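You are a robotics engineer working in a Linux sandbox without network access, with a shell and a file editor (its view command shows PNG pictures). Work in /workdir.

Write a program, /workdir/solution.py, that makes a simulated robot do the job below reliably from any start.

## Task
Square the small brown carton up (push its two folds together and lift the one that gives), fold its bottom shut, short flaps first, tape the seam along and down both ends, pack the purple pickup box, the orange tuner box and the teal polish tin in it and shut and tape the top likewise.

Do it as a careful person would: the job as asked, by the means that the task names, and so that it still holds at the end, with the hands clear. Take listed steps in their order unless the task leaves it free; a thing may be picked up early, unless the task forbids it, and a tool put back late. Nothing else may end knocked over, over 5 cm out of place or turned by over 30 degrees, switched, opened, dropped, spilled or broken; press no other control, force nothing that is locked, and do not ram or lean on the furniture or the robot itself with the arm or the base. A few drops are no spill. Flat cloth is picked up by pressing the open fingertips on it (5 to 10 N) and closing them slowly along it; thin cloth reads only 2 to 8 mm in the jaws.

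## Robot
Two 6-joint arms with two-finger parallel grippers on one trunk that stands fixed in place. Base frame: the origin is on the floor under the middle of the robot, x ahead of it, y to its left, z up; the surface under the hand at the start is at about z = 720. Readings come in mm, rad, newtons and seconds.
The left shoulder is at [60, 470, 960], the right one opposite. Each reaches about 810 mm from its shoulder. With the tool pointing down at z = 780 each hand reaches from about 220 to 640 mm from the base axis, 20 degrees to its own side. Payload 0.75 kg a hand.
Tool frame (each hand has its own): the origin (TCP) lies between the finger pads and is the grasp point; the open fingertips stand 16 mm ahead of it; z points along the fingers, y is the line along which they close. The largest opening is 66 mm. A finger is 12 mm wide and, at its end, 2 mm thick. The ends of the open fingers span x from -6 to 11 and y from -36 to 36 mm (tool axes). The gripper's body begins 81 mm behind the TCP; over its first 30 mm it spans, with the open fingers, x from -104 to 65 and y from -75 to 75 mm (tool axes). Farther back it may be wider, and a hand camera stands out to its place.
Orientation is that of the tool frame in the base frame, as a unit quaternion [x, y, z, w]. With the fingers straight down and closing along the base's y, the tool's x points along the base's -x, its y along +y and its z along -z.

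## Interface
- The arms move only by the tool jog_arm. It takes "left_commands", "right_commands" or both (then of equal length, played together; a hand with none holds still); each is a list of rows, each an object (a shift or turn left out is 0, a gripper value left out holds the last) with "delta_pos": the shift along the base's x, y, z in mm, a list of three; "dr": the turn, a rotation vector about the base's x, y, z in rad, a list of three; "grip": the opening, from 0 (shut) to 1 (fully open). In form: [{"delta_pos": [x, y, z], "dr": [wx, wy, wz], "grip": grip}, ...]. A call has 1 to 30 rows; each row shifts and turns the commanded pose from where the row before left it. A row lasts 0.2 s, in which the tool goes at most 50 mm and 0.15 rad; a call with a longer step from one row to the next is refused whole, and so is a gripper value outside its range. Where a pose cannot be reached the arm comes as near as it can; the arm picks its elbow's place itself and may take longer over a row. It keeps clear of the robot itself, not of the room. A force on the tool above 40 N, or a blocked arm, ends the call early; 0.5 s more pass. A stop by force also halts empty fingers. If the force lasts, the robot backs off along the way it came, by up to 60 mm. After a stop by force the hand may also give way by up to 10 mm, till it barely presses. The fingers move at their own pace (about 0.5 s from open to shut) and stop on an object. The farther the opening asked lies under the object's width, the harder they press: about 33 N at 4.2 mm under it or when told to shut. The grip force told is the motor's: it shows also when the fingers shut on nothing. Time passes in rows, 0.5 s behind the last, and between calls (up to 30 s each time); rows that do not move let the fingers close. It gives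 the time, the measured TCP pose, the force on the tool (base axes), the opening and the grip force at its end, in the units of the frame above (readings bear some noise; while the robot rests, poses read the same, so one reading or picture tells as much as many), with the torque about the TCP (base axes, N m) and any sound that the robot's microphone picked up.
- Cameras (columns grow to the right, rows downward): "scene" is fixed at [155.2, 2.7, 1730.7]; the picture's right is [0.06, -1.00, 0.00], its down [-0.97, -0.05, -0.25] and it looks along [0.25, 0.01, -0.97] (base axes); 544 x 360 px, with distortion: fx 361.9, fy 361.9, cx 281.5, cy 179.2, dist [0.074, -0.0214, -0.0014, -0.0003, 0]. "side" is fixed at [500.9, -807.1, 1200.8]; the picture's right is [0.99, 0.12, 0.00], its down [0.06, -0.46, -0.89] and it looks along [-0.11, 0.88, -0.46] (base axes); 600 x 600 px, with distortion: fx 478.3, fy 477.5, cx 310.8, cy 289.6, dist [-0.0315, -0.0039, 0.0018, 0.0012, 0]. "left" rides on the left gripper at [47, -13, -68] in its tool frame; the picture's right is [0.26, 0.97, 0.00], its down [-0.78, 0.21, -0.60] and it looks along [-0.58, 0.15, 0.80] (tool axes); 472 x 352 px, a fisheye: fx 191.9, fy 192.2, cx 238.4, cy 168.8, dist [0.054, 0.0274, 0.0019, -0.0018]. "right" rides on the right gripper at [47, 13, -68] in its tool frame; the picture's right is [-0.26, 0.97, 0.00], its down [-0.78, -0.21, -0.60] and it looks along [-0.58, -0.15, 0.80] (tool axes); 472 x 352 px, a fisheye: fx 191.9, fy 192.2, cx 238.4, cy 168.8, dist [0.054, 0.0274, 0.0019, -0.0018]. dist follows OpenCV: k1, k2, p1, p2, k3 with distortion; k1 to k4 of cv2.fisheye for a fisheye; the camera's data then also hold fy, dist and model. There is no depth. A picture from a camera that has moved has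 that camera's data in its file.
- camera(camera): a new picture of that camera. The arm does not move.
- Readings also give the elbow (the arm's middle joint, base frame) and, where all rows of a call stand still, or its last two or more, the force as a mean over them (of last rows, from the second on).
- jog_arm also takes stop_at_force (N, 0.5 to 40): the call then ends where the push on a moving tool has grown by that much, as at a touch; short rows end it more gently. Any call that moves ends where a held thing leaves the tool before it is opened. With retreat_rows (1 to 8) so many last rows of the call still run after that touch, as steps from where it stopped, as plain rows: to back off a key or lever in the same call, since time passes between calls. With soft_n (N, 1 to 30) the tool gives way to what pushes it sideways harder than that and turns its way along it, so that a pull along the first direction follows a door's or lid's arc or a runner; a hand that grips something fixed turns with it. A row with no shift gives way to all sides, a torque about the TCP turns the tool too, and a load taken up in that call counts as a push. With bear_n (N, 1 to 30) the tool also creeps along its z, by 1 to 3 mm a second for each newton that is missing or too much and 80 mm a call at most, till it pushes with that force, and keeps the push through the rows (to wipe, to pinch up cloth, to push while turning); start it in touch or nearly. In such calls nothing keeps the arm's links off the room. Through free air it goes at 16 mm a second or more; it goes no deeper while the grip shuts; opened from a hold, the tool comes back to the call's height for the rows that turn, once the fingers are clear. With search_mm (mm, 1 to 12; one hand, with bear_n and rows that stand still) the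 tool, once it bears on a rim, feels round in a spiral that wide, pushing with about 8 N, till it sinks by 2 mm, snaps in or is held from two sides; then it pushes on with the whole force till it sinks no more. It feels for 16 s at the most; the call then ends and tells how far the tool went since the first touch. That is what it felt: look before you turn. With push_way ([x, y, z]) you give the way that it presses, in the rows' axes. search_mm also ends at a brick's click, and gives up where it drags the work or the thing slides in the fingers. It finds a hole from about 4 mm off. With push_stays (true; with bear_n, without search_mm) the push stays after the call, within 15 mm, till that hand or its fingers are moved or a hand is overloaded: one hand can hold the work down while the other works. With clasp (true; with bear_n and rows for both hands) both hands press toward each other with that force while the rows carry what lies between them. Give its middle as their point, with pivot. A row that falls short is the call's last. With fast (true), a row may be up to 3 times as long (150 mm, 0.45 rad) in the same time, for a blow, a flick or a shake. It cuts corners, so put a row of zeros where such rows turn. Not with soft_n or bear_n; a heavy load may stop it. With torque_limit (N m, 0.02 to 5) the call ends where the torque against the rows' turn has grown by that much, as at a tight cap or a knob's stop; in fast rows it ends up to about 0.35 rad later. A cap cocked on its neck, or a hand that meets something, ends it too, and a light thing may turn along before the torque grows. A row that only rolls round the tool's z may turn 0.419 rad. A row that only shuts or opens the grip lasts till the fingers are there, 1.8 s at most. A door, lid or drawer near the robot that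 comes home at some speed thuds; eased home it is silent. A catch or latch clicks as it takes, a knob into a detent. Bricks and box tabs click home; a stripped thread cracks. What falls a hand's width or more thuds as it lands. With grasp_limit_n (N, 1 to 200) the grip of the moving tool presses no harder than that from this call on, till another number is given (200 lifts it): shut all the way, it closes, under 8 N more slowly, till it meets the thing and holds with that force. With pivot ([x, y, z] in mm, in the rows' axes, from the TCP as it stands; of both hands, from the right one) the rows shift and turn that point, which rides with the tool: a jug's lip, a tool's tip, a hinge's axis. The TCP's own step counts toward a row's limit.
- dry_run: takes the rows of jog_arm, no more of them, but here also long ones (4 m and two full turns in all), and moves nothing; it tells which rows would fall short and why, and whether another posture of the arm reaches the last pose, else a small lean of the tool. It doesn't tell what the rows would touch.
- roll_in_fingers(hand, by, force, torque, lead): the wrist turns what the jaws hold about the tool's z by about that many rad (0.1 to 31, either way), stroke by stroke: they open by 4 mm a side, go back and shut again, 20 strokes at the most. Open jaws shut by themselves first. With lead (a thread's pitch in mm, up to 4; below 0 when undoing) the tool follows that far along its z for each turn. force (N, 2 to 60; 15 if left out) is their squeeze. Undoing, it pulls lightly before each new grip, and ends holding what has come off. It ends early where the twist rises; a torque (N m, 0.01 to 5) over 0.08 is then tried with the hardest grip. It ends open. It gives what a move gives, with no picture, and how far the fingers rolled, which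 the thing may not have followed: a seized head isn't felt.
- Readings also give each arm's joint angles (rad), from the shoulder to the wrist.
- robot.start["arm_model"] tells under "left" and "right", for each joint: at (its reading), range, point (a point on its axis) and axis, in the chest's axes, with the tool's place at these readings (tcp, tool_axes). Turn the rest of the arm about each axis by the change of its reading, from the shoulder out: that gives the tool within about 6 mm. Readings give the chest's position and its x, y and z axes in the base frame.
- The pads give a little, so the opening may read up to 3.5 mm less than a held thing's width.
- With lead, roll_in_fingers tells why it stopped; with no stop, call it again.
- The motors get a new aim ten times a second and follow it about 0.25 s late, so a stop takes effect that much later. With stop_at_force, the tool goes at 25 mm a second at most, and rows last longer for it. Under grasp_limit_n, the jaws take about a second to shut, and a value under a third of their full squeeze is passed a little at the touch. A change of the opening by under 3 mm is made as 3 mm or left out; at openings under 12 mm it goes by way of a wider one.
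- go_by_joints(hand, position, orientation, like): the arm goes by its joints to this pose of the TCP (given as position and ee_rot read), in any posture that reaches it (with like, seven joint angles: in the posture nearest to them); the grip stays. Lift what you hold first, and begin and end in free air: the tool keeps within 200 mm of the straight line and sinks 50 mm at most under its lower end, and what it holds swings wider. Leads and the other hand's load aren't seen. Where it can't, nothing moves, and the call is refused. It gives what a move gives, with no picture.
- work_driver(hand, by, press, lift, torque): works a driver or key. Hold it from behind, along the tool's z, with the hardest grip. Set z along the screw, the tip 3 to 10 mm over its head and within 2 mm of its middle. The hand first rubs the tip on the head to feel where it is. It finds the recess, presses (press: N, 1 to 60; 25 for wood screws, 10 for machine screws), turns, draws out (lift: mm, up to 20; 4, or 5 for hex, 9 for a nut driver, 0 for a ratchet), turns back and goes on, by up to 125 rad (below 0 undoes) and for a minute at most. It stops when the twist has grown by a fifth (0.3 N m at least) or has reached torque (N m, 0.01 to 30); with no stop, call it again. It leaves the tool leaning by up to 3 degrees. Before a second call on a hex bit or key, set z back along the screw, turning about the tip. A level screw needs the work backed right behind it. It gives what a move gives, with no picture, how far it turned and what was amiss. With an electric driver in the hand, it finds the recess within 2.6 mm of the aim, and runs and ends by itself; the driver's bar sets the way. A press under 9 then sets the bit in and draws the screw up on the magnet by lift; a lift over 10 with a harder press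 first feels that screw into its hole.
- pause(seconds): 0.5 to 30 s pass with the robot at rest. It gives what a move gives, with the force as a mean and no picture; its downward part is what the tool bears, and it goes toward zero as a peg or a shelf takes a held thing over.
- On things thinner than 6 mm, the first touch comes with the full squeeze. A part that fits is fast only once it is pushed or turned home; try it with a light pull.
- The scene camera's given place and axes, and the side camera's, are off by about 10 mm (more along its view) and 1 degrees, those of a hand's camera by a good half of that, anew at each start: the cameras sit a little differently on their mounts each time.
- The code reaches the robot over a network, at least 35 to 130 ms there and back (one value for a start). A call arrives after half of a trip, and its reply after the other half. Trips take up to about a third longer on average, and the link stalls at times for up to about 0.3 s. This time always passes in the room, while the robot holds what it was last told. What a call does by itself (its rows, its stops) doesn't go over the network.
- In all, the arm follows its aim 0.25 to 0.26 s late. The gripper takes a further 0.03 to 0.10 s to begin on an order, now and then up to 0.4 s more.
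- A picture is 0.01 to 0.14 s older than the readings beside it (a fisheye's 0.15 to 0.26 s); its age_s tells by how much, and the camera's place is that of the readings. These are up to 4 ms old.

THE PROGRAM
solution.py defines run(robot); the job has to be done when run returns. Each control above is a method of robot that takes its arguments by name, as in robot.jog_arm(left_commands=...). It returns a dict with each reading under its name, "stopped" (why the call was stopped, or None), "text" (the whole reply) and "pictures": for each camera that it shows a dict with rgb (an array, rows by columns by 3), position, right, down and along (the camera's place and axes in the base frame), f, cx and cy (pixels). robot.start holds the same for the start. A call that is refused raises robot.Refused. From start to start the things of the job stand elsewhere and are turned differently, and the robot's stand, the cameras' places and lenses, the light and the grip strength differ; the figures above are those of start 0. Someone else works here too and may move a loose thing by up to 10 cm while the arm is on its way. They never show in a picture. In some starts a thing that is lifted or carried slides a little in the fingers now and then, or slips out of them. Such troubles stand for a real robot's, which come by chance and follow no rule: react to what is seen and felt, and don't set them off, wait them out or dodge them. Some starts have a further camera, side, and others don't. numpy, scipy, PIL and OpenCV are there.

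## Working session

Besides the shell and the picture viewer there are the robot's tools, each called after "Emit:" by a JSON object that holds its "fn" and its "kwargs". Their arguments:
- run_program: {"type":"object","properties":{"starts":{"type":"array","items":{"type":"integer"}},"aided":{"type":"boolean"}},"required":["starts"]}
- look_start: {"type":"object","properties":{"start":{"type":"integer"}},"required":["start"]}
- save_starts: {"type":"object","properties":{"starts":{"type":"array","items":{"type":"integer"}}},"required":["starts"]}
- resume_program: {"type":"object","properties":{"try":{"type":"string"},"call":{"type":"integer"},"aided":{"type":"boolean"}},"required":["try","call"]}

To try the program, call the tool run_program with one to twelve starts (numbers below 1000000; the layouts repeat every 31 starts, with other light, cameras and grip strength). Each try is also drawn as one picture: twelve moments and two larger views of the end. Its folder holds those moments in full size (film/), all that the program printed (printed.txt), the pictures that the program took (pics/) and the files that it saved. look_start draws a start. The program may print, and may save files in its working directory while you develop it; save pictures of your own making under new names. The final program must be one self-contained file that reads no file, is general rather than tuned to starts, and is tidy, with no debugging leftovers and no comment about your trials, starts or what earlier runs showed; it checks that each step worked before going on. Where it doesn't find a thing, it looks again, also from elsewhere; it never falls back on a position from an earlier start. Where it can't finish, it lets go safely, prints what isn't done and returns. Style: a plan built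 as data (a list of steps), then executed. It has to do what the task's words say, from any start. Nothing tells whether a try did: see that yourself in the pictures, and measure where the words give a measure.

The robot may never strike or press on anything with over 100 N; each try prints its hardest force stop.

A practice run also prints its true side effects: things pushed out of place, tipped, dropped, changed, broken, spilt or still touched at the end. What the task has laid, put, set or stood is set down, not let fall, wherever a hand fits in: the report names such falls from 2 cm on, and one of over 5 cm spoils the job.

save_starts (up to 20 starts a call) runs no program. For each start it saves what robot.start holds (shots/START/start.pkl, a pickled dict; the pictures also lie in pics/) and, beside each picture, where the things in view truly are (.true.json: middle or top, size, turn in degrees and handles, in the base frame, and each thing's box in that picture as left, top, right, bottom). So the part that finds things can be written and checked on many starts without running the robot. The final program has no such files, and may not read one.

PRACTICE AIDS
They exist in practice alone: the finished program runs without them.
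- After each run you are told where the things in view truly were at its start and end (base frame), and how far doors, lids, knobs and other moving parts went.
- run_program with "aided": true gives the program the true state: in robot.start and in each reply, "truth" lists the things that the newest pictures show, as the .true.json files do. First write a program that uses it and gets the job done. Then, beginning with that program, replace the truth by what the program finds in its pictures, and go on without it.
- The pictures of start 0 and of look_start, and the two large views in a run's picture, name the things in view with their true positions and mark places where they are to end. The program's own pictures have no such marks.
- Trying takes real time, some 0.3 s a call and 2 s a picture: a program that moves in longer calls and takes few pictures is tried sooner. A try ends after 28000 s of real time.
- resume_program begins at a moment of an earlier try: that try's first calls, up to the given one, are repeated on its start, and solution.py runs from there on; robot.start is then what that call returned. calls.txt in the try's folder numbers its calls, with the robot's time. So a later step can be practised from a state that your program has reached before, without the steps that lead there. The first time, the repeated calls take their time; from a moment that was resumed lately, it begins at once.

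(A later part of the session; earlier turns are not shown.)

```bash
cd /workdir && ls && wc -l src/*.py && cat mk.sh && cat tools/log.sh && cat src/a_geometry.py src/b_arm.py
```

```text
__pycache__
b.sh
build.sh
dev
mk.sh
pics
runs
shots
solution.py
src
src_bak_063
start0
tools
view
   88 src/a_geometry.py
  331 src/b_arm.py
  257 src/c_vision.py
  199 src/d_things.py
  183 src/e_sight.py
  199 src/f_job.py
  164 src/g_square.py
  152 src/h_flaps.py
   10 src/y_plan.py
  102 src/z_dev.py
 1685 total
#!/bin/bash
cd /workdir; cat src/[a-z]_*.py dev/x.py > solution.py; python3 -m py_compile solution.py
#!/bin/bash
# logs of the newest run (all starts); optional: first step to show
cd /workdir; N=$(ls runs | tail -1 | cut -d_ -f1)
for R in runs/${N}_*; do echo "# $R"; if [ -n "$1" ]; then sed -n "/ == $1 /,\$p" $R/log.txt; grep -q " == $1 " $R/log.txt || tail -3 $R/log.txt; else cat $R/log.txt; fi | cut -c1-${2:-260}; done
import re
from dataclasses import dataclass, replace
from itertools import product

import cv2
import numpy as np
from scipy.spatial.transform import Rotation

# ---------------------------------------------------------------------------------------------------------------------
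# Geometry. Lengths are in mm, forces in N, and angles in degrees except those of joints.
# ---------------------------------------------------------------------------------------------------------------------
X, Y, Z = np.eye(3)
TABLE = 720.0


def vec(*values):
    return np.array(values, float)


def norm(v):
    return np.linalg.norm(v, axis=-1)


def unit(v):
    return v / (norm(v)[..., None] + 1e-12)


def sind(angle):
    return np.sin(np.radians(angle))


def cosd(angle):
    return np.cos(np.radians(angle))


def wrap(angle, full=360.0):
    return (angle + full / 2) % full - full / 2


def heading(angle):
    return vec(cosd(angle), sind(angle), 0)


def azimuth(v):
    return np.degrees(np.arctan2(v[1], v[0]))


def at_height(p, z):
    return vec(p[0], p[1], z)


def rotation(v):
    """The matrix of a rotation vector in degrees."""
    return cv2.Rodrigues(np.radians(np.asarray(v, float)))[0]


def turn(axis, angle):
    return rotation(unit(axis) * angle)


def turn_between(a, b):
    """The rotation vector, in degrees, that takes the axes a to the axes b."""
    return Rotation.from_matrix(b @ a.T).as_rotvec(degrees=True)


def aim(toward, tilt, roll=0):
    """Tool axes that point down, tilted toward an azimuth and then rolled about the fingers."""
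    return turn(Z, toward) @ turn(Y, 180 - tilt) @ turn(Z, roll)


CORNERS = np.array(list(product((-1, 1), repeat=3)), float)
BOX_FACES = [[0, 1, 3, 2], [4, 5, 7, 6], [0, 1, 5, 4], [2, 3, 7, 6], [0, 2, 6, 4], [1, 3, 7, 5]]
BOX_EDGES = [(i, j) for i in range(8) for j in range(i) if i ^ j in (1, 2, 4)]


@dataclass
class Box:
    middle: np.ndarray
    axes: np.ndarray
    size: np.ndarray

    def corners(self):
        return self.middle + CORNERS * self.size / 2 @ self.axes.T

    def distance(self, points):
        """From the surface to the points; below zero inside."""
        d = np.abs((points - self.middle) @ self.axes) - self.size / 2
        return norm(np.maximum(d, 0)) + np.minimum(d.max(axis=-1), 0)


# ---------------------------------------------------------------------------------------------------------------------
# The arms: kinematics, bulk and motion. Poses are true ones; the joints' zero errors are taken out on the way in and out.
# ---------------------------------------------------------------------------------------------------------------------
UPPER_ARM, FOREARM, WRIST, ELBOW_SET = 305.9, 300.0, 199.8, 0.1965
LOWEST, HIGHEST = vec(-3.0, -1.76, 0.09, -3.0, -1.78, -3.0), vec(3.0, 1.168, 3.05, 3.0, 2.145, 3.0)
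STIFFNESS = vec(75, 265, 227, 40, 120, 11) * 1000
FRICTION = np.radians([0.2, 0.73, 0.5, 0.2, 0.2, 0.2])
JAWS = 66.0
TIP, TIP_LOW, TIP_HIGH = vec(2.5, 0, 16), vec(9, 0, 16), vec(-4, 0, 16)
PLATE = Box(vec(-60, 0, 777), np.eye(3), vec(480, 1300, 114))


class Trouble(Exception):
    """A step went wrong in a way that a fresh attempt may mend."""


@dataclass
class Pose:
    """A pose of the tool, with the opening in mm and the force that it is to exert at a point of the tool."""
    p: np.ndarray
    R: np.ndarray
    gap: float = None
    force: np.ndarray = (0, 0, 0)
    contact: np.ndarray = (0, 0, 0)

    @classmethod
    def touching(cls, point, R, contact=TIP, gap=None, force=(0, 0, 0)):
        return cls(point - R @ contact, R, gap, force, contact)

    def __add__(self, shift):
        return replace(self, p=self.p + shift)

    def point(self, local=None):
        return self.p + self.R @ (self.contact if local is None else local)

    def toward(self, other, share):
        """The pose so far along the straight way of the other's point of contact."""
        a, b = self.point(other.contact), other.point()
        return Pose.touching(a + (b - a) * share, rotation(turn_between(self.R, other.R) * share) @ self.R, other.contact,
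                             other.gap, np.multiply(self.force, 1 - share) + np.multiply(other.force, share))

    def turned(self, axis, angle, about):
        return replace(self, p=about + turn(axis, angle) @ (self.p - about), R=turn(axis, angle) @ self.R)


def in_step(paths, speed, spin):
    """Each hand's poses row by row, so that all reach their next pose together. The first pose is where it stands."""
    rows = {hand: path[:1] for hand, path in paths.items()}
    for i in range(1, max(map(len, paths.values()))):
        legs = {hand: (rows[hand][-1], path[min(i, len(path) - 1)]) for hand, path in paths.items()}
        seconds = max(max(norm(b.p - a.p) / speed, norm(turn_between(a.R, b.R)) / spin,
                          norm(np.subtract(b.force, a.force)) * 2 / speed) for a, b in legs.values())
        count = max(1, int(np.ceil(seconds / 0.2 - 0.01)))
        for hand, (a, b) in legs.items():
            rows[hand] += [a.toward(b, share) for share in np.arange(1, count + 1) / count]
    return rows


def spin(axis, angles):
    """Matrices of turns, in radians, about the y axis (1) or the z axis (2)."""
    i, j = (axis + 1) % 3, (axis + 2) % 3
    m = np.zeros(np.shape(angles) + (3, 3))
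    m[..., axis, axis], m[..., i, i], m[..., j, j] = 1, np.cos(angles), np.cos(angles)
    m[..., j, i], m[..., i, j] = np.sin(angles), -np.sin(angles)
    return m


def gripper_parts(gap, side):
    """Corner points, in the tool's axes, of the fingers, the rail, the two cameras and the motor."""
    def block(xs, ys, zs):
        return list(product(xs, ys, zs))

    fingers = [sum((block((2.5 - w, 2.5 + w), (s * gap / 2, s * (gap / 2 + t)), [z])
                    for z, w, t in ((16, 6.5, 2), (-17, 17, 12), (-50, 28, 22), (-81, 28, 30))), []) for s in (1, -1)]
    mount = [(x, y, z) for x, z in ((-101, -96), (-63, -113), (-111, -117), (-73, -140), (-30, -140)) for y in (-22, 22)]
    return [np.array(part, float) for part in (
        *fingers, block((-35, 35), (-75, -25, 25, 75), (-81, -111)), mount,
        block((29, 65), (-13 * side - 18, -13 * side + 18), (-50, -86)), block((-32, 32), (-35, 35), (-125, -170)))]


class Hand:
    def __init__(self, name):
        self.name, self.side = name, 1 if name == 'left' else -1
        self.shoulder = vec(60, 470 * self.side, 960)
        self.zero_error, self.mount_error, self.bias, self.sag = np.zeros(6), np.zeros(6), np.zeros(3), np.zeros(3)
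        self.load, self.weight = np.zeros((0, 3)), 0.0
        self.reading = self.at = self.joints = self.force = self.gap = None
        self.goal = self.sent = self.aim = self.lag = None

    def read(self, reply):
        def value(key):
            return np.array(reply[f'{self.name}_{key}'], float)

        self.reading = Pose(value('position'), Rotation.from_quat(value('ee_rot')).as_matrix())
        self.joints = value('joint angles')[[0, 1, 3, 4, 5, 6]] + self.zero_error
        self.force, self.gap = value('ft_force'), float(value('opening'))
        true, told = self.pose(self.joints), self.pose(self.joints - self.zero_error)
        self.at = Pose(self.reading.p + true.p - told.p - self.bias, true.R @ told.R.T @ self.reading.R)

    def halt(self, sent=None):
        """Go on from where the hand stands, after a move that did not run to its end."""
        self.goal, self.sent, self.aim, self.lag = self.at, sent or self.reading, self.joints, np.zeros(6)

    @property
    def miss(self):
        """How far the point of contact lies from where it was sent."""
        return self.at.point(self.goal.contact) - self.goal.point()

    def learn(self, error):
        """Take the readings to be off by so much more, as a touch or a look has shown."""
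        self.bias, self.at, self.goal = self.bias + error, self.at + -error, self.goal + -error

    def links(self, q):
        """Elbow, wrist, TCP and the axes of forearm, wrist and tool at the joint angles."""
        base = spin(2, -self.side * q[..., 0])
        elbow = self.shoulder + (base @ spin(1, q[..., 1] + ELBOW_SET))[..., 2] * UPPER_ARM
        forearm = base @ spin(1, q[..., 1] + q[..., 2])
        wrist, rolled = elbow + forearm[..., 2] * FOREARM, forearm @ spin(2, -self.side * q[..., 3])
        tool = rolled @ spin(1, q[..., 4]) @ spin(2, -self.side * q[..., 5])
        return elbow, wrist, wrist + tool[..., 2] * WRIST, forearm, rolled, tool

    def pose(self, q):
        links = self.links(q)
        return Pose(links[2], links[5])

    def solve(self, places, axes, flipped):
        """Joint angles for a run of poses, with the wrist bent one way or the other, and the reach left over in mm."""
        w = places - axes[..., 2] * WRIST - self.shoulder
        toward, span = np.arctan2(w[:, 1], w[:, 0]), norm(w)
        bend = np.arccos(np.clip((span ** 2 - UPPER_ARM ** 2 - FOREARM ** 2) / (2 * UPPER_ARM * FOREARM), -1, 0.995))
        lift = np.arctan2(norm(w[:, :2]), w[:, 2]) - np.arctan2(FOREARM * np.sin(bend), UPPER_ARM + FOREARM * np.cos(bend))
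        m = (spin(2, toward) @ spin(1, lift + bend)).transpose(0, 2, 1) @ axes
        s = -1 if flipped else 1
        q = np.column_stack([-self.side * toward, lift - ELBOW_SET, bend + ELBOW_SET,
                             -self.side * np.arctan2(s * m[:, 1, 2], s * m[:, 0, 2]),
                             s * np.arccos(np.clip(m[:, 2, 2], -1, 1)),
                             -self.side * np.arctan2(s * m[:, 2, 1], -s * m[:, 2, 0])])
        return np.unwrap(q, axis=0), 600 - span

    def joints_near(self, pose, near):
        options = [self.solve(pose.p[None], pose.R[None], flipped)[0][0] for flipped in (False, True)]
        return min((near + wrap(q - near, 2 * np.pi) for q in options), key=lambda q: np.abs(q - near).sum())

    def track(self, poses, flipped):
        """The joint angles along the poses, and the least room that they leave to a joint's end or a wild swing."""
        q, spare = self.solve(np.array([pose.p for pose in poses]), np.array([pose.R for pose in poses]), flipped)
        told = q - self.zero_error
        jump = np.abs(np.diff(q, axis=0, prepend=q[:1])).max()
        return q, min((told - LOWEST).min(), (HIGHEST - told).min(), spare.min() / 100, 0.7 - jump)

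    def bulk(self, q, gap=JAWS):
        """Points on the gripper, its load and the forearm for each row of joint angles, and how thick each is."""
        elbow, wrist, tcp, _, _, tool = self.links(q)
        local = np.concatenate(gripper_parts(gap, self.side) + [self.load])
        arm = [wrist + (elbow - wrist) * share for share in np.linspace(0, 1, 6)]
        points = np.concatenate([tcp[:, None] + local @ tool.transpose(0, 2, 1), np.stack(arm, 1)], 1)
        return points, np.r_[np.zeros(len(local)), np.full(6, 42)]

    def clearance(self, q, boxes, gap=JAWS):
        """How near the arm comes to any of the boxes, for each row of joint angles."""
        points, thick = self.bulk(q, gap)
        return np.min([(box.distance(points) - thick).min(1) for box in [PLATE, *boxes]], axis=0)

    def boxes(self, q=None):
        """The gripper and forearm as obstacles for the other arm."""
        elbow, wrist, tcp, forearm, _, tool = self.links(self.joints if q is None else q)
        parts = gripper_parts(JAWS, self.side) + [self.load] * bool(len(self.load))
        return [Box(tcp + tool @ (part.max(0) + part.min(0)) / 2, tool, np.ptp(part, axis=0)) for part in parts] + [
            Box((elbow + wrist) / 2, forearm, vec(80, 80, FOREARM + 80))]

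    def give(self, q, goal):
        """How far the soft joints yield to the goal's force and to the weight of the load."""
        elbow, wrist, _, forearm, rolled, tool = self.links(q)
        axes = [-self.side * Z, forearm[:, 1], forearm[:, 1], -self.side * forearm[:, 2], rolled[:, 1], -self.side * tool[:, 2]]
        pivots = np.array([self.shoulder, self.shoulder, elbow, wrist, wrist, wrist])
        moments = np.cross(goal.point() - pivots, goal.force)
        if self.weight:
            moments += np.cross(goal.point(self.load.mean(0)) - pivots, Z * self.weight)
        return (moments * axes).sum(1) / STIFFNESS

    def commands(self, goals):
        """What to ask for so that the arm passes through the goals with their forces, despite softness and friction."""
        q, asked = self.joints, []
        for goal in goals:
            q = self.joints_near(goal + (self.bias + self.sag), q)
            aim = q + self.give(q, goal)
            self.goal, self.aim, self.lag = goal, aim, np.clip(self.lag + 8 * (aim - self.aim), -FRICTION, FRICTION)
            asked.append(replace(self.pose(aim + self.lag - self.zero_error), gap=goal.gap))
        return asked


class Rig:
    """Both arms. Moves take a dict from a hand to a pose or a list of poses."""

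    def __init__(self, robot):
        self.robot, self.left, self.right = robot, Hand('left'), Hand('right')
        self.hands, self.reply, self.sounds = (self.left, self.right), robot.start, ''
        for hand in self.hands:
            hand.read(robot.start)
            hand.halt()

    def other(self, hand):
        return self.right if hand is self.left else self.left

    def call(self, name, **arguments):
        reply = getattr(self.robot, name)(**arguments)
        if 'left_position' in reply:
            self.reply = reply
            for hand in self.hands:
                hand.read(reply)
        self.sounds += ' '.join(re.findall(r'heard: (.*)', reply['text']))
        return reply

    def wait(self, seconds):
        self.call('pause', seconds=seconds)

    def send(self, commands, **options):
        """Play commanded poses, a row each. True if a touch that was asked for ended the move."""
        rows = in_step({hand: [hand.sent, *poses] for hand, poses in commands.items()}, 245, 42)
        for first in range(0, len(rows[next(iter(rows))]) - 1, 30):
            parts = {hand: poses[first:first + 31] for hand, poses in rows.items()}
            reply = self.call('jog_arm', **options, **{f'{hand.name}_commands': [
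                {'delta_pos': (b.p - a.p).tolist(), 'dr': np.radians(turn_between(a.R, b.R)).tolist(),
                 **({} if b.gap is None else {'grip': float(np.clip(b.gap / JAWS, 0, 1))})}
                for a, b in zip(part, part[1:])] for hand, part in parts.items()})
            short = re.search(r'out of reach[^\n]*?row (\d+)', reply['text'])
            touched = re.search(r'row (\d+).*as was asked', reply['stopped'] or '')
            for hand, part in parts.items():
                if touched:
                    a, b = part[int(touched[1]) - 1:][:2]
                    way = unit(b.p - a.p)
                    hand.halt(Pose(a.p + way * ((hand.reading.p - a.p) @ way), b.R))
                elif reply['stopped'] or f'{hand.name} hand out of reach' in reply['text']:
                    hand.halt()
                elif short:
                    hand.halt(part[int(short[1])])
                else:
                    hand.sent = part[-1]
            if touched:
                return True
            if reply['stopped'] or short:
                raise Trouble(reply['stopped'] or 'a pose was out of reach')
        return False

    def move(self, goals, speed=150, spin=35, **options):
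        paths = {hand: [hand.goal, *(poses if isinstance(poses, list) else [poses])] for hand, poses in goals.items()}
        return self.send({hand: hand.commands(rows[1:]) for hand, rows in in_step(paths, speed, spin).items()}, **options)

    def shift(self, shifts, **options):
        return self.move({hand: replace(hand.goal + by, gap=None, force=(0, 0, 0)) for hand, by in shifts.items()}, **options)

    def grip(self, gaps, **options):
        self.send({hand: [replace(hand.sent, gap=gap)] for hand, gap in gaps.items()}, **options)

    def settle(self, goals, within=2.0, rounds=2, **options):
        """Move, then take up the sag that the readings show."""
        self.move(goals, **options)
        for _ in range(rounds):
            off = {hand: replace(hand.goal, gap=None) for hand in goals if norm(hand.miss) > within}
            if not off:
                break
            for hand in off:
                hand.sag = np.clip(hand.sag - hand.miss, -30, 30)
            self.move(off)

    def release(self, *hands):
        """Stop pushing, and stay where the hands are."""
        for hand in hands:
            hand.sag = np.zeros(3)
        self.move({hand: hand.at for hand in hands}, speed=60)

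    def touch(self, hand, way, expected, beyond=12, force=3):
        """Feel along the way for something that should lie so far ahead. A stop well short of it is only friction."""
        start = hand.at.p
        for _ in range(3):
            self.shift({hand: way * 2.5}, speed=12)
            if not self.shift({hand: way * (expected + beyond - (hand.at.p - start) @ way)}, speed=12, stop_at_force=force):
                return False
            if (hand.at.p - start) @ way > expected - 8:
                break
            force += 1.5
        return True

    def feel(self, hand, pose, way=-Z):
        """Move on till the hand touches as it would in the pose, and learn from that where it is."""
        if not self.touch(hand, way, (pose.p - hand.at.p) @ way):
            raise Trouble(f'the {hand.name} hand does not touch where it should')
        hand.learn(way * ((hand.at.p - pose.p) @ way))

    def routes(self, hand, goal, boxes):
        """Ways by the joints to the goal's joint angles, with the shoulder drawn back more or less, the best first."""
        boxes, found = [*boxes, *self.other(hand).boxes(), Box(vec(500, 0, TABLE - 50), np.eye(3), vec(2e3, 3e3, 100))], []
        for lifts in product((0, 0.14, 0.3, 0.5), repeat=2):
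            stops = [q - vec(0, lift, 0, 0, 0, 0) for q, lift in zip((hand.joints, goal), lifts)]
            legs = [np.linspace(a, b, int(np.abs(b - a).max() / 0.09) + 2)
                    for a, b in zip([hand.joints, *stops], [*stops, goal])]
            room = hand.clearance(np.concatenate(legs), boxes)
            gone = np.cumsum(np.abs(np.diff(np.concatenate(legs), axis=0, prepend=[hand.joints])).max(1))
            wanted = np.minimum(np.minimum(room[0] - 4 + gone * 60, room[-1] - 4 + (gone[-1] - gone) * 60), 40)
            flips = stops[0][4] * stops[1][4] < 0
            fault = max(0, (wanted - room).max(), flips * (70 - hand.clearance(legs[1], boxes).min()) / 2)
            found.append((fault + 4 * sum(lifts), fault, flips, legs))
        return [route[1:] for route in sorted(found, key=lambda route: route[0])]

    def swing(self, hand, goal, boxes, gap=None, speed=220):
        """Go through free air to the goal's joint angles."""
        hand.learn(-hand.bias)
        hand.sag, hand.goal = np.zeros(3), hand.at
        for fault, flips, legs in self.routes(hand, goal, boxes)[:6]:
            if fault > 28:
                break
            out, across, back = [[replace(hand.pose(q), gap=gap) for q in leg[1:]] for leg in legs]
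            if not flips:
                self.move({hand: out + across + back}, speed, 40)
                return
            self.move({hand: out}, speed, 40)
            told = legs[1][-1] - hand.zero_error
            try:
                reply = self.call('go_by_joints', hand=hand.name, position=hand.pose(told).p.tolist(),
                                  orientation=Rotation.from_matrix(hand.pose(told).R).as_quat().tolist(),
                                  like=np.insert(told, 2, 0).tolist())
            except self.robot.Refused:
                continue
            hand.halt(None if reply['stopped'] else hand.pose(told))
            if reply['stopped']:
                raise Trouble(reply['stopped'])
            self.move({hand: back}, speed, 40)
            return
        raise Trouble(f'the {hand.name} arm finds no free way')
```

```bash
cd /workdir && cat src/d_things.py src/e_sight.py
```

```text
# ---------------------------------------------------------------------------------------------------------------------
# The things of the job
# ---------------------------------------------------------------------------------------------------------------------
LONG, SHORT, FLAP, CARD = 210.0, 140.0, 70.0, 3.5
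LONG_HINGE, SHORT_HINGE = 50.5, 47.0
TOP, BOTTOM = 0, 1
FRONT, RIGHT, BACK, LEFT = range(4)


@dataclass
class Thing:
    middle: np.ndarray
    axes: np.ndarray
    spread = (10, 10, 3)

    @property
    def yaw(self):
        return azimuth(self.axes[:, 0])

    def moved(self, by):
        """Shifted by the first two values and turned about the upright by the third."""
        return replace(self, middle=self.middle + at_height(by, 0), axes=turn(Z, by[2]) @ self.axes)

    def placed(self, place, yaw):
        return self.moved([*(place - self.middle)[:2], yaw - self.yaw])

    def point(self, *local):
        return self.middle + self.axes @ vec(*local)

    def holding(self, grip, moved):
        """The hand's pose that brings the thing, held at the grip, to where the moved one is."""
        turned = moved.axes @ self.axes.T
        return Pose(moved.middle + turned @ (grip.p - self.middle), turned @ grip.R)


@dataclass
class Block(Thing):
    """A box of goods, whose top has a white strip along one side, or the board that the goods lie on."""
    size: np.ndarray
    colour: str

    def boxes(self):
        return [Box(self.middle, self.axes, self.size)]

    def paint(self):
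        length, width, _ = self.size
        if self.colour == 'any':
            return [('any', slab(0, 0, length, width))]
        return [(self.colour, slab(0, -width / 8, length, width * 3 / 4)), ('white', slab(0, width * 3 / 8, length, width / 4))]

    def outline(self, eye):
        outline = Outline.of_box(self.boxes()[0])
        if self.colour != 'any':
            strip = [self.point(*self.size * (end, 0.25, 0.5)) for end in (-0.5, 0.5)]
            outline.edges = np.concatenate([outline.edges, [strip]])
        return outline


@dataclass
class Tin(Block):
    def paint(self):
        return [('grey', disc(0, 0, self.size[0] / 2))]

    def outline(self, eye):
        return Outline.of_drum(self.middle, self.axes, self.size[0] / 2, self.size[2], eye)


@dataclass
class Gun(Thing):
    """The tape gun. Its first axis runs from the handle to the roller, its third along the roller."""
    size = vec(307, 125, 58)
    ROLL, HANDLE, ROLLER, GRIP = vec(38.4, 8.4, 0), vec(-84, -18, 0), vec(142.5, -51, 0), vec(-46, -18, -8)

    def boxes(self):
        return [Box(self.point(*middle), self.axes, vec(*size)) for middle, size in (
            (self.HANDLE, (140, 24, 36)), (self.ROLL, (110, 110, 58)), ((125, -40, 0), (60, 46, 58)))]

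    def paint(self):
        return [('red', slab(*self.HANDLE[:2], 130, 26)), ('red', disc(*self.ROLL[:2], 36))]

    def outline(self, eye):
        hub = Outline.of_drum(self.point(*self.ROLL + 23.5 * Z), self.axes, 36.6, 0, eye)
        return (Outline.of_drum(self.point(*self.ROLL), self.axes, 54, 47, eye) + Outline(hub.edges[:16], hub.faces[:0])
                + Outline.of_drum(self.point(*self.ROLLER), self.axes, 12, 49, eye)
                + Outline.of_rounded(Box(self.point(*self.HANDLE), self.axes, vec(127, 18, 30)), eye))


@dataclass
class Carton(Thing):
    """Its axes run along the front wall, from front to back and to the bottom end. Shear is the angle at its folds.

    Bends holds how far the flaps are folded in: by end (top, bottom) and by wall (front, right, back, left)."""
    shear: float
    bends: np.ndarray

    @property
    def slant(self):
        return self.axes @ vec(cosd(self.shear), sind(self.shear), 0)

    @property
    def upper_end(self):
        return BOTTOM if self.axes[2, 2] > 0 else TOP

    @property
    def lying(self):
        return self.axes[2, 1] > 0.7

    @property
    def flat(self):
        return self.shear < 10

    @property
    def spread(self):
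        return Thing.spread + (() if self.flat else (6,) if self.lying else (5, 8, 8, 8, 8))

    def moved(self, by):
        """Five further values change the shear and the bends of the upper flaps. A lying front wall stays put."""
        carton = super().moved(by)
        if len(by) > 3:
            fold, carton.shear, carton.bends = carton.at(-1, -1), self.shear + by[3], self.bends.copy()
            carton.bends[self.upper_end, :len(by) - 4] += by[4:]
            if self.lying:
                carton.middle = carton.middle + fold - carton.at(-1, -1)
        return carton

    def at(self, along, across, height=0):
        """A point by its shares of the half length and half width, and by mm toward the bottom end."""
        return self.middle + self.axes[:, 0] * along * LONG / 2 + self.slant * across * SHORT / 2 + self.axes[:, 2] * height

    def faces(self):
        """The four walls, then the flaps of the top and the bottom; the first side of a flap is its hinge."""
        corners, down = [self.at(*c) for c in ((-1, -1), (1, -1), (1, 1), (-1, 1))], self.axes[:, 2]
        walls, flaps = [], {-1: [], 1: []}
        for k in range(4):
            along = unit(corners[(k + 1) % 4] - corners[k])
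            out = np.cross(along, down)
            a, b = corners[k] + (out - along) * CARD / 2, corners[(k + 1) % 4] + (out + along) * CARD / 2
            half = down * (SHORT_HINGE if k % 2 else LONG_HINGE)
            walls.append([a - half, b - half, b + half, a + half])
            for end, bend in zip((-1, 1), self.bends[:, k]):
                leaf = FLAP * (down * end * cosd(bend) - out * sind(bend))
                c, d = a + along * 4 + half * end, b - along * 4 + half * end
                flaps[end].append([c, d, d + leaf, c + leaf])
        return np.array(walls + flaps[-1] + flaps[1])

    def hinge(self, wall, end=None):
        """The middle of a flap's hinge, at the upper end unless another is named, and the way out through its wall."""
        faces = self.faces()
        a, b, _, c = faces[wall]
        return faces[4 + 4 * (self.upper_end if end is None else end) + wall, :2].mean(0), unit(np.cross(b - a, c - a))

    def sheared(self, shear):
        return self.moved([0, 0, 0, shear - self.shear])

    def bent(self, *bends):
        return self.moved([0, 0, 0, 0, *(bends - self.bends[self.upper_end])])

    def boxes(self):
        return [Box(f.mean(0), np.column_stack([unit(f[1] - f[0]), unit(f[3] - f[0]), unit(np.cross(f[1] - f[0], f[3] - f[0]))]),
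                    vec(norm(f[1] - f[0]), norm(f[3] - f[0]), 2 * CARD)) for f in self.faces()]

    def paint(self):
        return [('card', slab(0, 0, LONG + SHORT, 2 * (LONG_HINGE + FLAP)))]

    def outline(self, eye):
        faces = self.faces()
        edges = np.stack([faces, np.roll(faces, -1, 1)], 2)
        creased = self.bends.ravel() > 15
        return Outline(np.concatenate([edges[:4, 1], edges[4:, 1:].reshape(-1, 2, 3), edges[4:, 0][creased]]), faces)


def flat_carton():
    return Carton(vec(0, 0, TABLE + 6), np.column_stack([X, Z, -Y]), 2.0, np.zeros((2, 4)))


def standing_carton(x, y, yaw, upper_end):
    up = 1 if upper_end == BOTTOM else -1
    bends = np.zeros((2, 4)) if upper_end == BOTTOM else np.array([[0.0] * 4, [90.0] * 4])
    return Carton(vec(x, y, TABLE + LONG_HINGE + (FLAP if upper_end == BOTTOM else CARD / 2)),
                  np.column_stack([heading(yaw), heading(yaw + 90) * up, Z * up]), 90.0, bends)


def order_board():
    return Block(vec(0, 0, TABLE + 4.5), np.eye(3), vec(150, 290, 9), 'any')


def goods():
    def on_board(kind, size, colour):
        return kind(vec(0, 0, TABLE + 9 + size[2] / 2), np.eye(3), vec(*size), colour)

    return {'purple box': on_board(Block, (100, 55, 40), 'purple'), 'orange box': on_board(Block, (95, 50, 45), 'orange'),
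            'tin': on_board(Tin, (52, 52, 50), 'grey')}


def outline_of(things, eye):
    outlines = [thing.outline(eye) for thing in things]
    return sum(outlines[1:], outlines[0])


# ---------------------------------------------------------------------------------------------------------------------
# Looking: pictures, finding things in them, and the calibration of cameras and joints
# ---------------------------------------------------------------------------------------------------------------------
def mounted(view, zero_error, mount_error):
    """Where a hand's camera truly was, given the errors of the joints' zeros and of its mount."""
    told, true = view.hand.pose(view.told), view.hand.pose(view.told + zero_error)
    camera = view.given.moved(np.r_[told.R @ mount_error[:3], told.R @ mount_error[3:]])
    return camera.moved(np.r_[true.p - told.p, turn_between(told.R, true.R)], told.p)


def view_of(picture, name, hands, error):
    view = View(picture)
    view.name, view.hand = name, next((hand for hand in hands if hand.name == name), None)
    if view.hand:
        view.told = view.hand.joints - view.hand.zero_error
        view.camera = mounted(view, view.hand.zero_error, view.hand.mount_error)
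    else:
        view.camera = view.given.moved(error)
    for hand in hands:
        elbow, wrist, tcp, forearm, _, tool = hand.links(hand.joints)
        parts = gripper_parts(hand.gap, hand.side)
        for part in parts[:3] if hand is view.hand else parts:
            view.leave_out(tcp + part @ tool.T, 7 if hand is view.hand else 2)
        if hand is not view.hand:
            cube = CORNERS @ forearm.T * 36
            for a, b in ((hand.shoulder, elbow), (elbow, wrist), (wrist, tcp - tool[:, 2] * 150)):
                view.leave_out(np.concatenate([a + cube, b + cube]), 2)
    return view


def refine(things, views, spread=(12, 12, 4), blurs=(4, 3, 2, 1.5, 1, 0.8, 0.7), start=None, others=()):
    """The things moved onto their edges in the views, and how well they match there. Others may hide them."""
    count = len(spread) * len(things)
    screens = [box.corners()[BOX_FACES] for other in others for box in other.boxes()]

    def moved(values):
        return [thing.moved(by) for thing, by in zip(things, values[:count].reshape(len(things), -1))]

    def model(values):
        shown, result = moved(values), []
        for view, by in zip(views, values[count:].reshape(-1, 6)):
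            outline = outline_of(shown, view.camera.place)
            result.append((view, view.camera.moved(by), Outline(outline.edges, np.concatenate([outline.faces, *screens]))))
        return result

    wobbles = [vec(2, 2, 2, 0.4, 0.4, 0.4) * bool(view.hand and len(views) > 1) for view in views]
    spreads = np.concatenate([np.tile(spread, len(things)), *wobbles])
    result = fit(model, np.zeros(len(spreads)), spreads, blurs, None if start is None else np.r_[start, np.zeros(6 * len(views))])
    return moved(result.values), result


def sweep(thing, views, radius, yaws, count=4):
    """The few places near a thing's own that lay its outline best on edges in views from afar, with their scores."""
    dx, dy = np.meshgrid(*[np.arange(-radius, radius + 1, 3.0)] * 2)
    scores = np.zeros((len(yaws), *dx.shape))
    for view in views:
        slopes = [cv2.Sobel(view.marks, -1, *order, scale=0.2) for order in ((1, 0), (0, 1))]
        layers = []
        for angle in np.arange(0, 180, 22.5):
            size = norm(slopes[0] * cosd(angle) + slopes[1] * sind(angle)).astype(np.float32)
            size = size ** 2 / (size ** 2 + 0.07 ** 2)
            layers.append((cv2.GaussianBlur(size, (0, 0), 0.8) - cv2.GaussianBlur(size, (0, 0), 5)) * view.usable)
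        for score, yaw in zip(scores, yaws):
            outline = thing.moved([0, 0, yaw]).outline(view.camera.place)
            which, share, pixels, normals = outline.pieces(view, view.camera, 9, everywhere=True)
            points = outline.points(which, share)
            steps = [(view.camera.pixel(points + way * 40) - view.camera.pixel(points - way * 40)) / 80 for way in (X, Y)]
            for pixel, normal, a, b in zip(pixels, normals, *steps):
                layer = layers[round(azimuth(normal) / 22.5) % 8]
                score += sample(layer, pixel + dx[..., None] * a + dy[..., None] * b)
    found = []
    for _ in range(count):
        k, row, column = np.unravel_index(scores.argmax(), scores.shape)
        found.append((scores[k, row, column], thing.moved([dx[row, column], dy[row, column], yaws[k]])))
        scores[max(k - 2, 0):k + 3, max(row - 3, 0):row + 4, max(column - 3, 0):column + 4] = -np.inf
    return found


def slot_depth(carton, view):
    """How much darker the flat carton is where the slots between its upper flaps should be."""
    along, out = np.meshgrid(np.arange(-14, 15, 2.0), np.r_[-112:-58:4, 60:114:4])
    points = carton.at(-1, 1) + along[..., None] * carton.axes[:, 0] + out[..., None] * carton.axes[:, 2]
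    pixels = view.camera.pixel(points)
    tones = sample(view.tone, pixels)[(sample(view.usable, pixels) > 0.99).all(1)]
    return np.median(tones) - tones.mean(0).min() if len(tones) else 0.0


def spot(thing, view, around, radius):
    """Find a thing that lies on the table by its colours and then its edges, or None."""
    top = TABLE + 8 if isinstance(thing, Carton) else thing.middle[2] + thing.size[2] / 2
    plain = len(thing.paint()) == 1
    yaws = [0] if isinstance(thing, Tin) else range(0, 180 if plain else 360, 4 if plain else 6)
    peaks = locate(view, thing.paint(), top, around, radius, yaws, 4.0 if plain and len(yaws) > 1 else 2.5)
    score, yaw, place = max(peaks)
    if isinstance(thing, Carton):
        guesses = [max(thing.placed(place, yaw), thing.placed(place, yaw + 180), key=lambda c: slot_depth(c, view))]
    else:
        rival = max((peak for peak in peaks if abs(wrap(peak[1] - yaw)) > 90), default=(0,))
        guesses = [thing.placed(place, yaw)] + ([thing.placed(rival[2], rival[1])] if rival[0] > 0.7 * score else [])
    (found,), result = max((refine([guess], [view]) for guess in guesses), key=lambda found: found[1].score)
    return found if score > 0.3 and result.match > 0.3 else None


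def find_leaflet(view):
    """A leaning wall that stands for the leaflet, set on the edge of its white face that is nearest to the robot."""
    white = cv2.morphologyEx((view.colours()['white'] * view.usable > 0.7).astype(np.uint8), cv2.MORPH_CLOSE, np.ones((5, 5)))
    _, labels, stats, _ = cv2.connectedComponentsWithStats(white)
    points = view.camera.on_level(np.argwhere(labels > 0)[:, ::-1], TABLE)
    inside = (points[:, 0] > 480) & (points[:, 0] < 1100) & (np.abs(points[:, 1]) < 650)
    parts = labels[labels > 0]
    if inside.sum() < 300:
        return []
    hull = cv2.convexHull(points[inside & (parts == np.bincount(parts[inside]).argmax()), :2].astype(np.float32))[:, 0]
    hull = cv2.approxPolyDP(hull, 8, True)[:, 0]
    a, b = max(zip(hull, np.roll(hull, -1, 0)), key=lambda side: side[0][1] - side[1][1])
    axes = turn(Z, azimuth(a - b) - 90) @ turn(Y, 20)
    return [Box(at_height((a + b) / 2, TABLE) + axes @ vec(50, 0, 140), axes, vec(100, max(norm(a - b), 420) + 30, 300))]


def align(view, things):
    """How the view's camera has to be moved to see the things where they are taken to be, or None."""
    outline = outline_of(things, view.camera.place)

    def model(by):
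        return [(view, view.given.moved(by), outline)]

    spread, step = ([16] * 3 + [4] * 3, 3) if view.hand else ([14] * 3 + [1.5] * 3, 1)
    tries = np.concatenate([np.zeros((1, 3)), CORNERS, np.eye(3) * 2, np.eye(3) * -2]) * step
    rough = max((fit(model, np.zeros(6), spread, (7, 6, 5, 4, 3, 2, 1.5), np.r_[0, 0, 0, angles]) for angles in tries),
                key=lambda result: result.score)
    fine = fit(model, np.zeros(6), spread, (2, 1.5, 1, 1), rough.values)
    return fine.values if fine.match > 0.42 and fine.count > 50 else None


def bundle(things, starts, hands, blurs, loose=(30, 30, 3)):
    """Fit the things, the cameras and the joints' zeros together, from how each view is taken to lie off.

    Sets the hands' errors and the views' cameras; a view that fits ill with the rest is left out."""
    wobble, first = [1.5, 1.5, 1.5, 0.3, 0.3, 0.3], 24 + 3 * len(things)

    def parts(values):
        arms = {hand: (np.radians(part[:6]), part[6:]) for hand, part in zip(hands, values[:24].reshape(2, 12))}
        moved = [thing.moved(by) for thing, by in zip(things, values[24:first].reshape(-1, 3))]
        return moved, arms, dict(zip(starts, values[first:].reshape(-1, 6)))

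    def model(values):
        moved, arms, offs = parts(values)
        outline = outline_of(moved, None)
        return [(view, (mounted(view, *arms[view.hand]) if view.hand else view.given).moved(by), outline)
                for view, by in offs.items()]

    while True:
        spread = np.concatenate([[1.5, 1.5, 1.5, 4, 1.5, 3, 4, 4, 7, 0.6, 0.6, 0.6] * 2, list(loose) * len(things),
                                 *(wobble if view.hand else [10, 10, 10, 1, 1, 1] for view in starts)])
        start = np.concatenate([*(np.r_[np.degrees(hand.zero_error), hand.mount_error] for hand in hands),
                                np.zeros(3 * len(things)), *starts.values()])
        moved, arms, offs = parts(fit(model, np.zeros(len(spread)), spread, blurs, start).values)
        odd = {view: norm(by / wobble) for view, by in offs.items() if view.hand}
        if max(odd.values(), default=0) < 4.5:
            break
        del starts[max(odd, key=odd.get)]
    for hand in hands:
        hand.zero_error, hand.mount_error = arms[hand]
    return moved, offs


def calibrate(things, views, hands, loose=(30, 30, 3)):
    """Make all views agree, first on the first thing alone. Gives the things and how each view of use lay off."""
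    starts = {view: align(view, things[:1]) for view in views}
    (lead,), offs = bundle(things[:1], {v: by for v, by in starts.items() if by is not None}, hands, (1, 1.5, 1.5, 1, 1), loose)
    before = views[0].camera
    for view in views:
        view.camera = mounted(view, view.hand.zero_error, view.hand.mount_error) if view.hand else view.given
        view.camera = view.camera.moved(offs.get(view, np.zeros(6)))
    others = [thing.placed(views[0].camera.on_level(before.pixel(thing.middle), thing.middle[2]), thing.yaw) for thing in things[1:]]
    if loose[0]:
        others, _ = refine(others, views, blurs=(6, 5, 4, 3, 2, 1.5))
    else:
        others = things[1:]
    starts = {view: offs.get(view, np.zeros(6)) for view in views if view.hand or view in offs}
    return bundle([lead, *others], starts, hands, (3, 2, 1.5, 1, 1, 0.8), loose)
```

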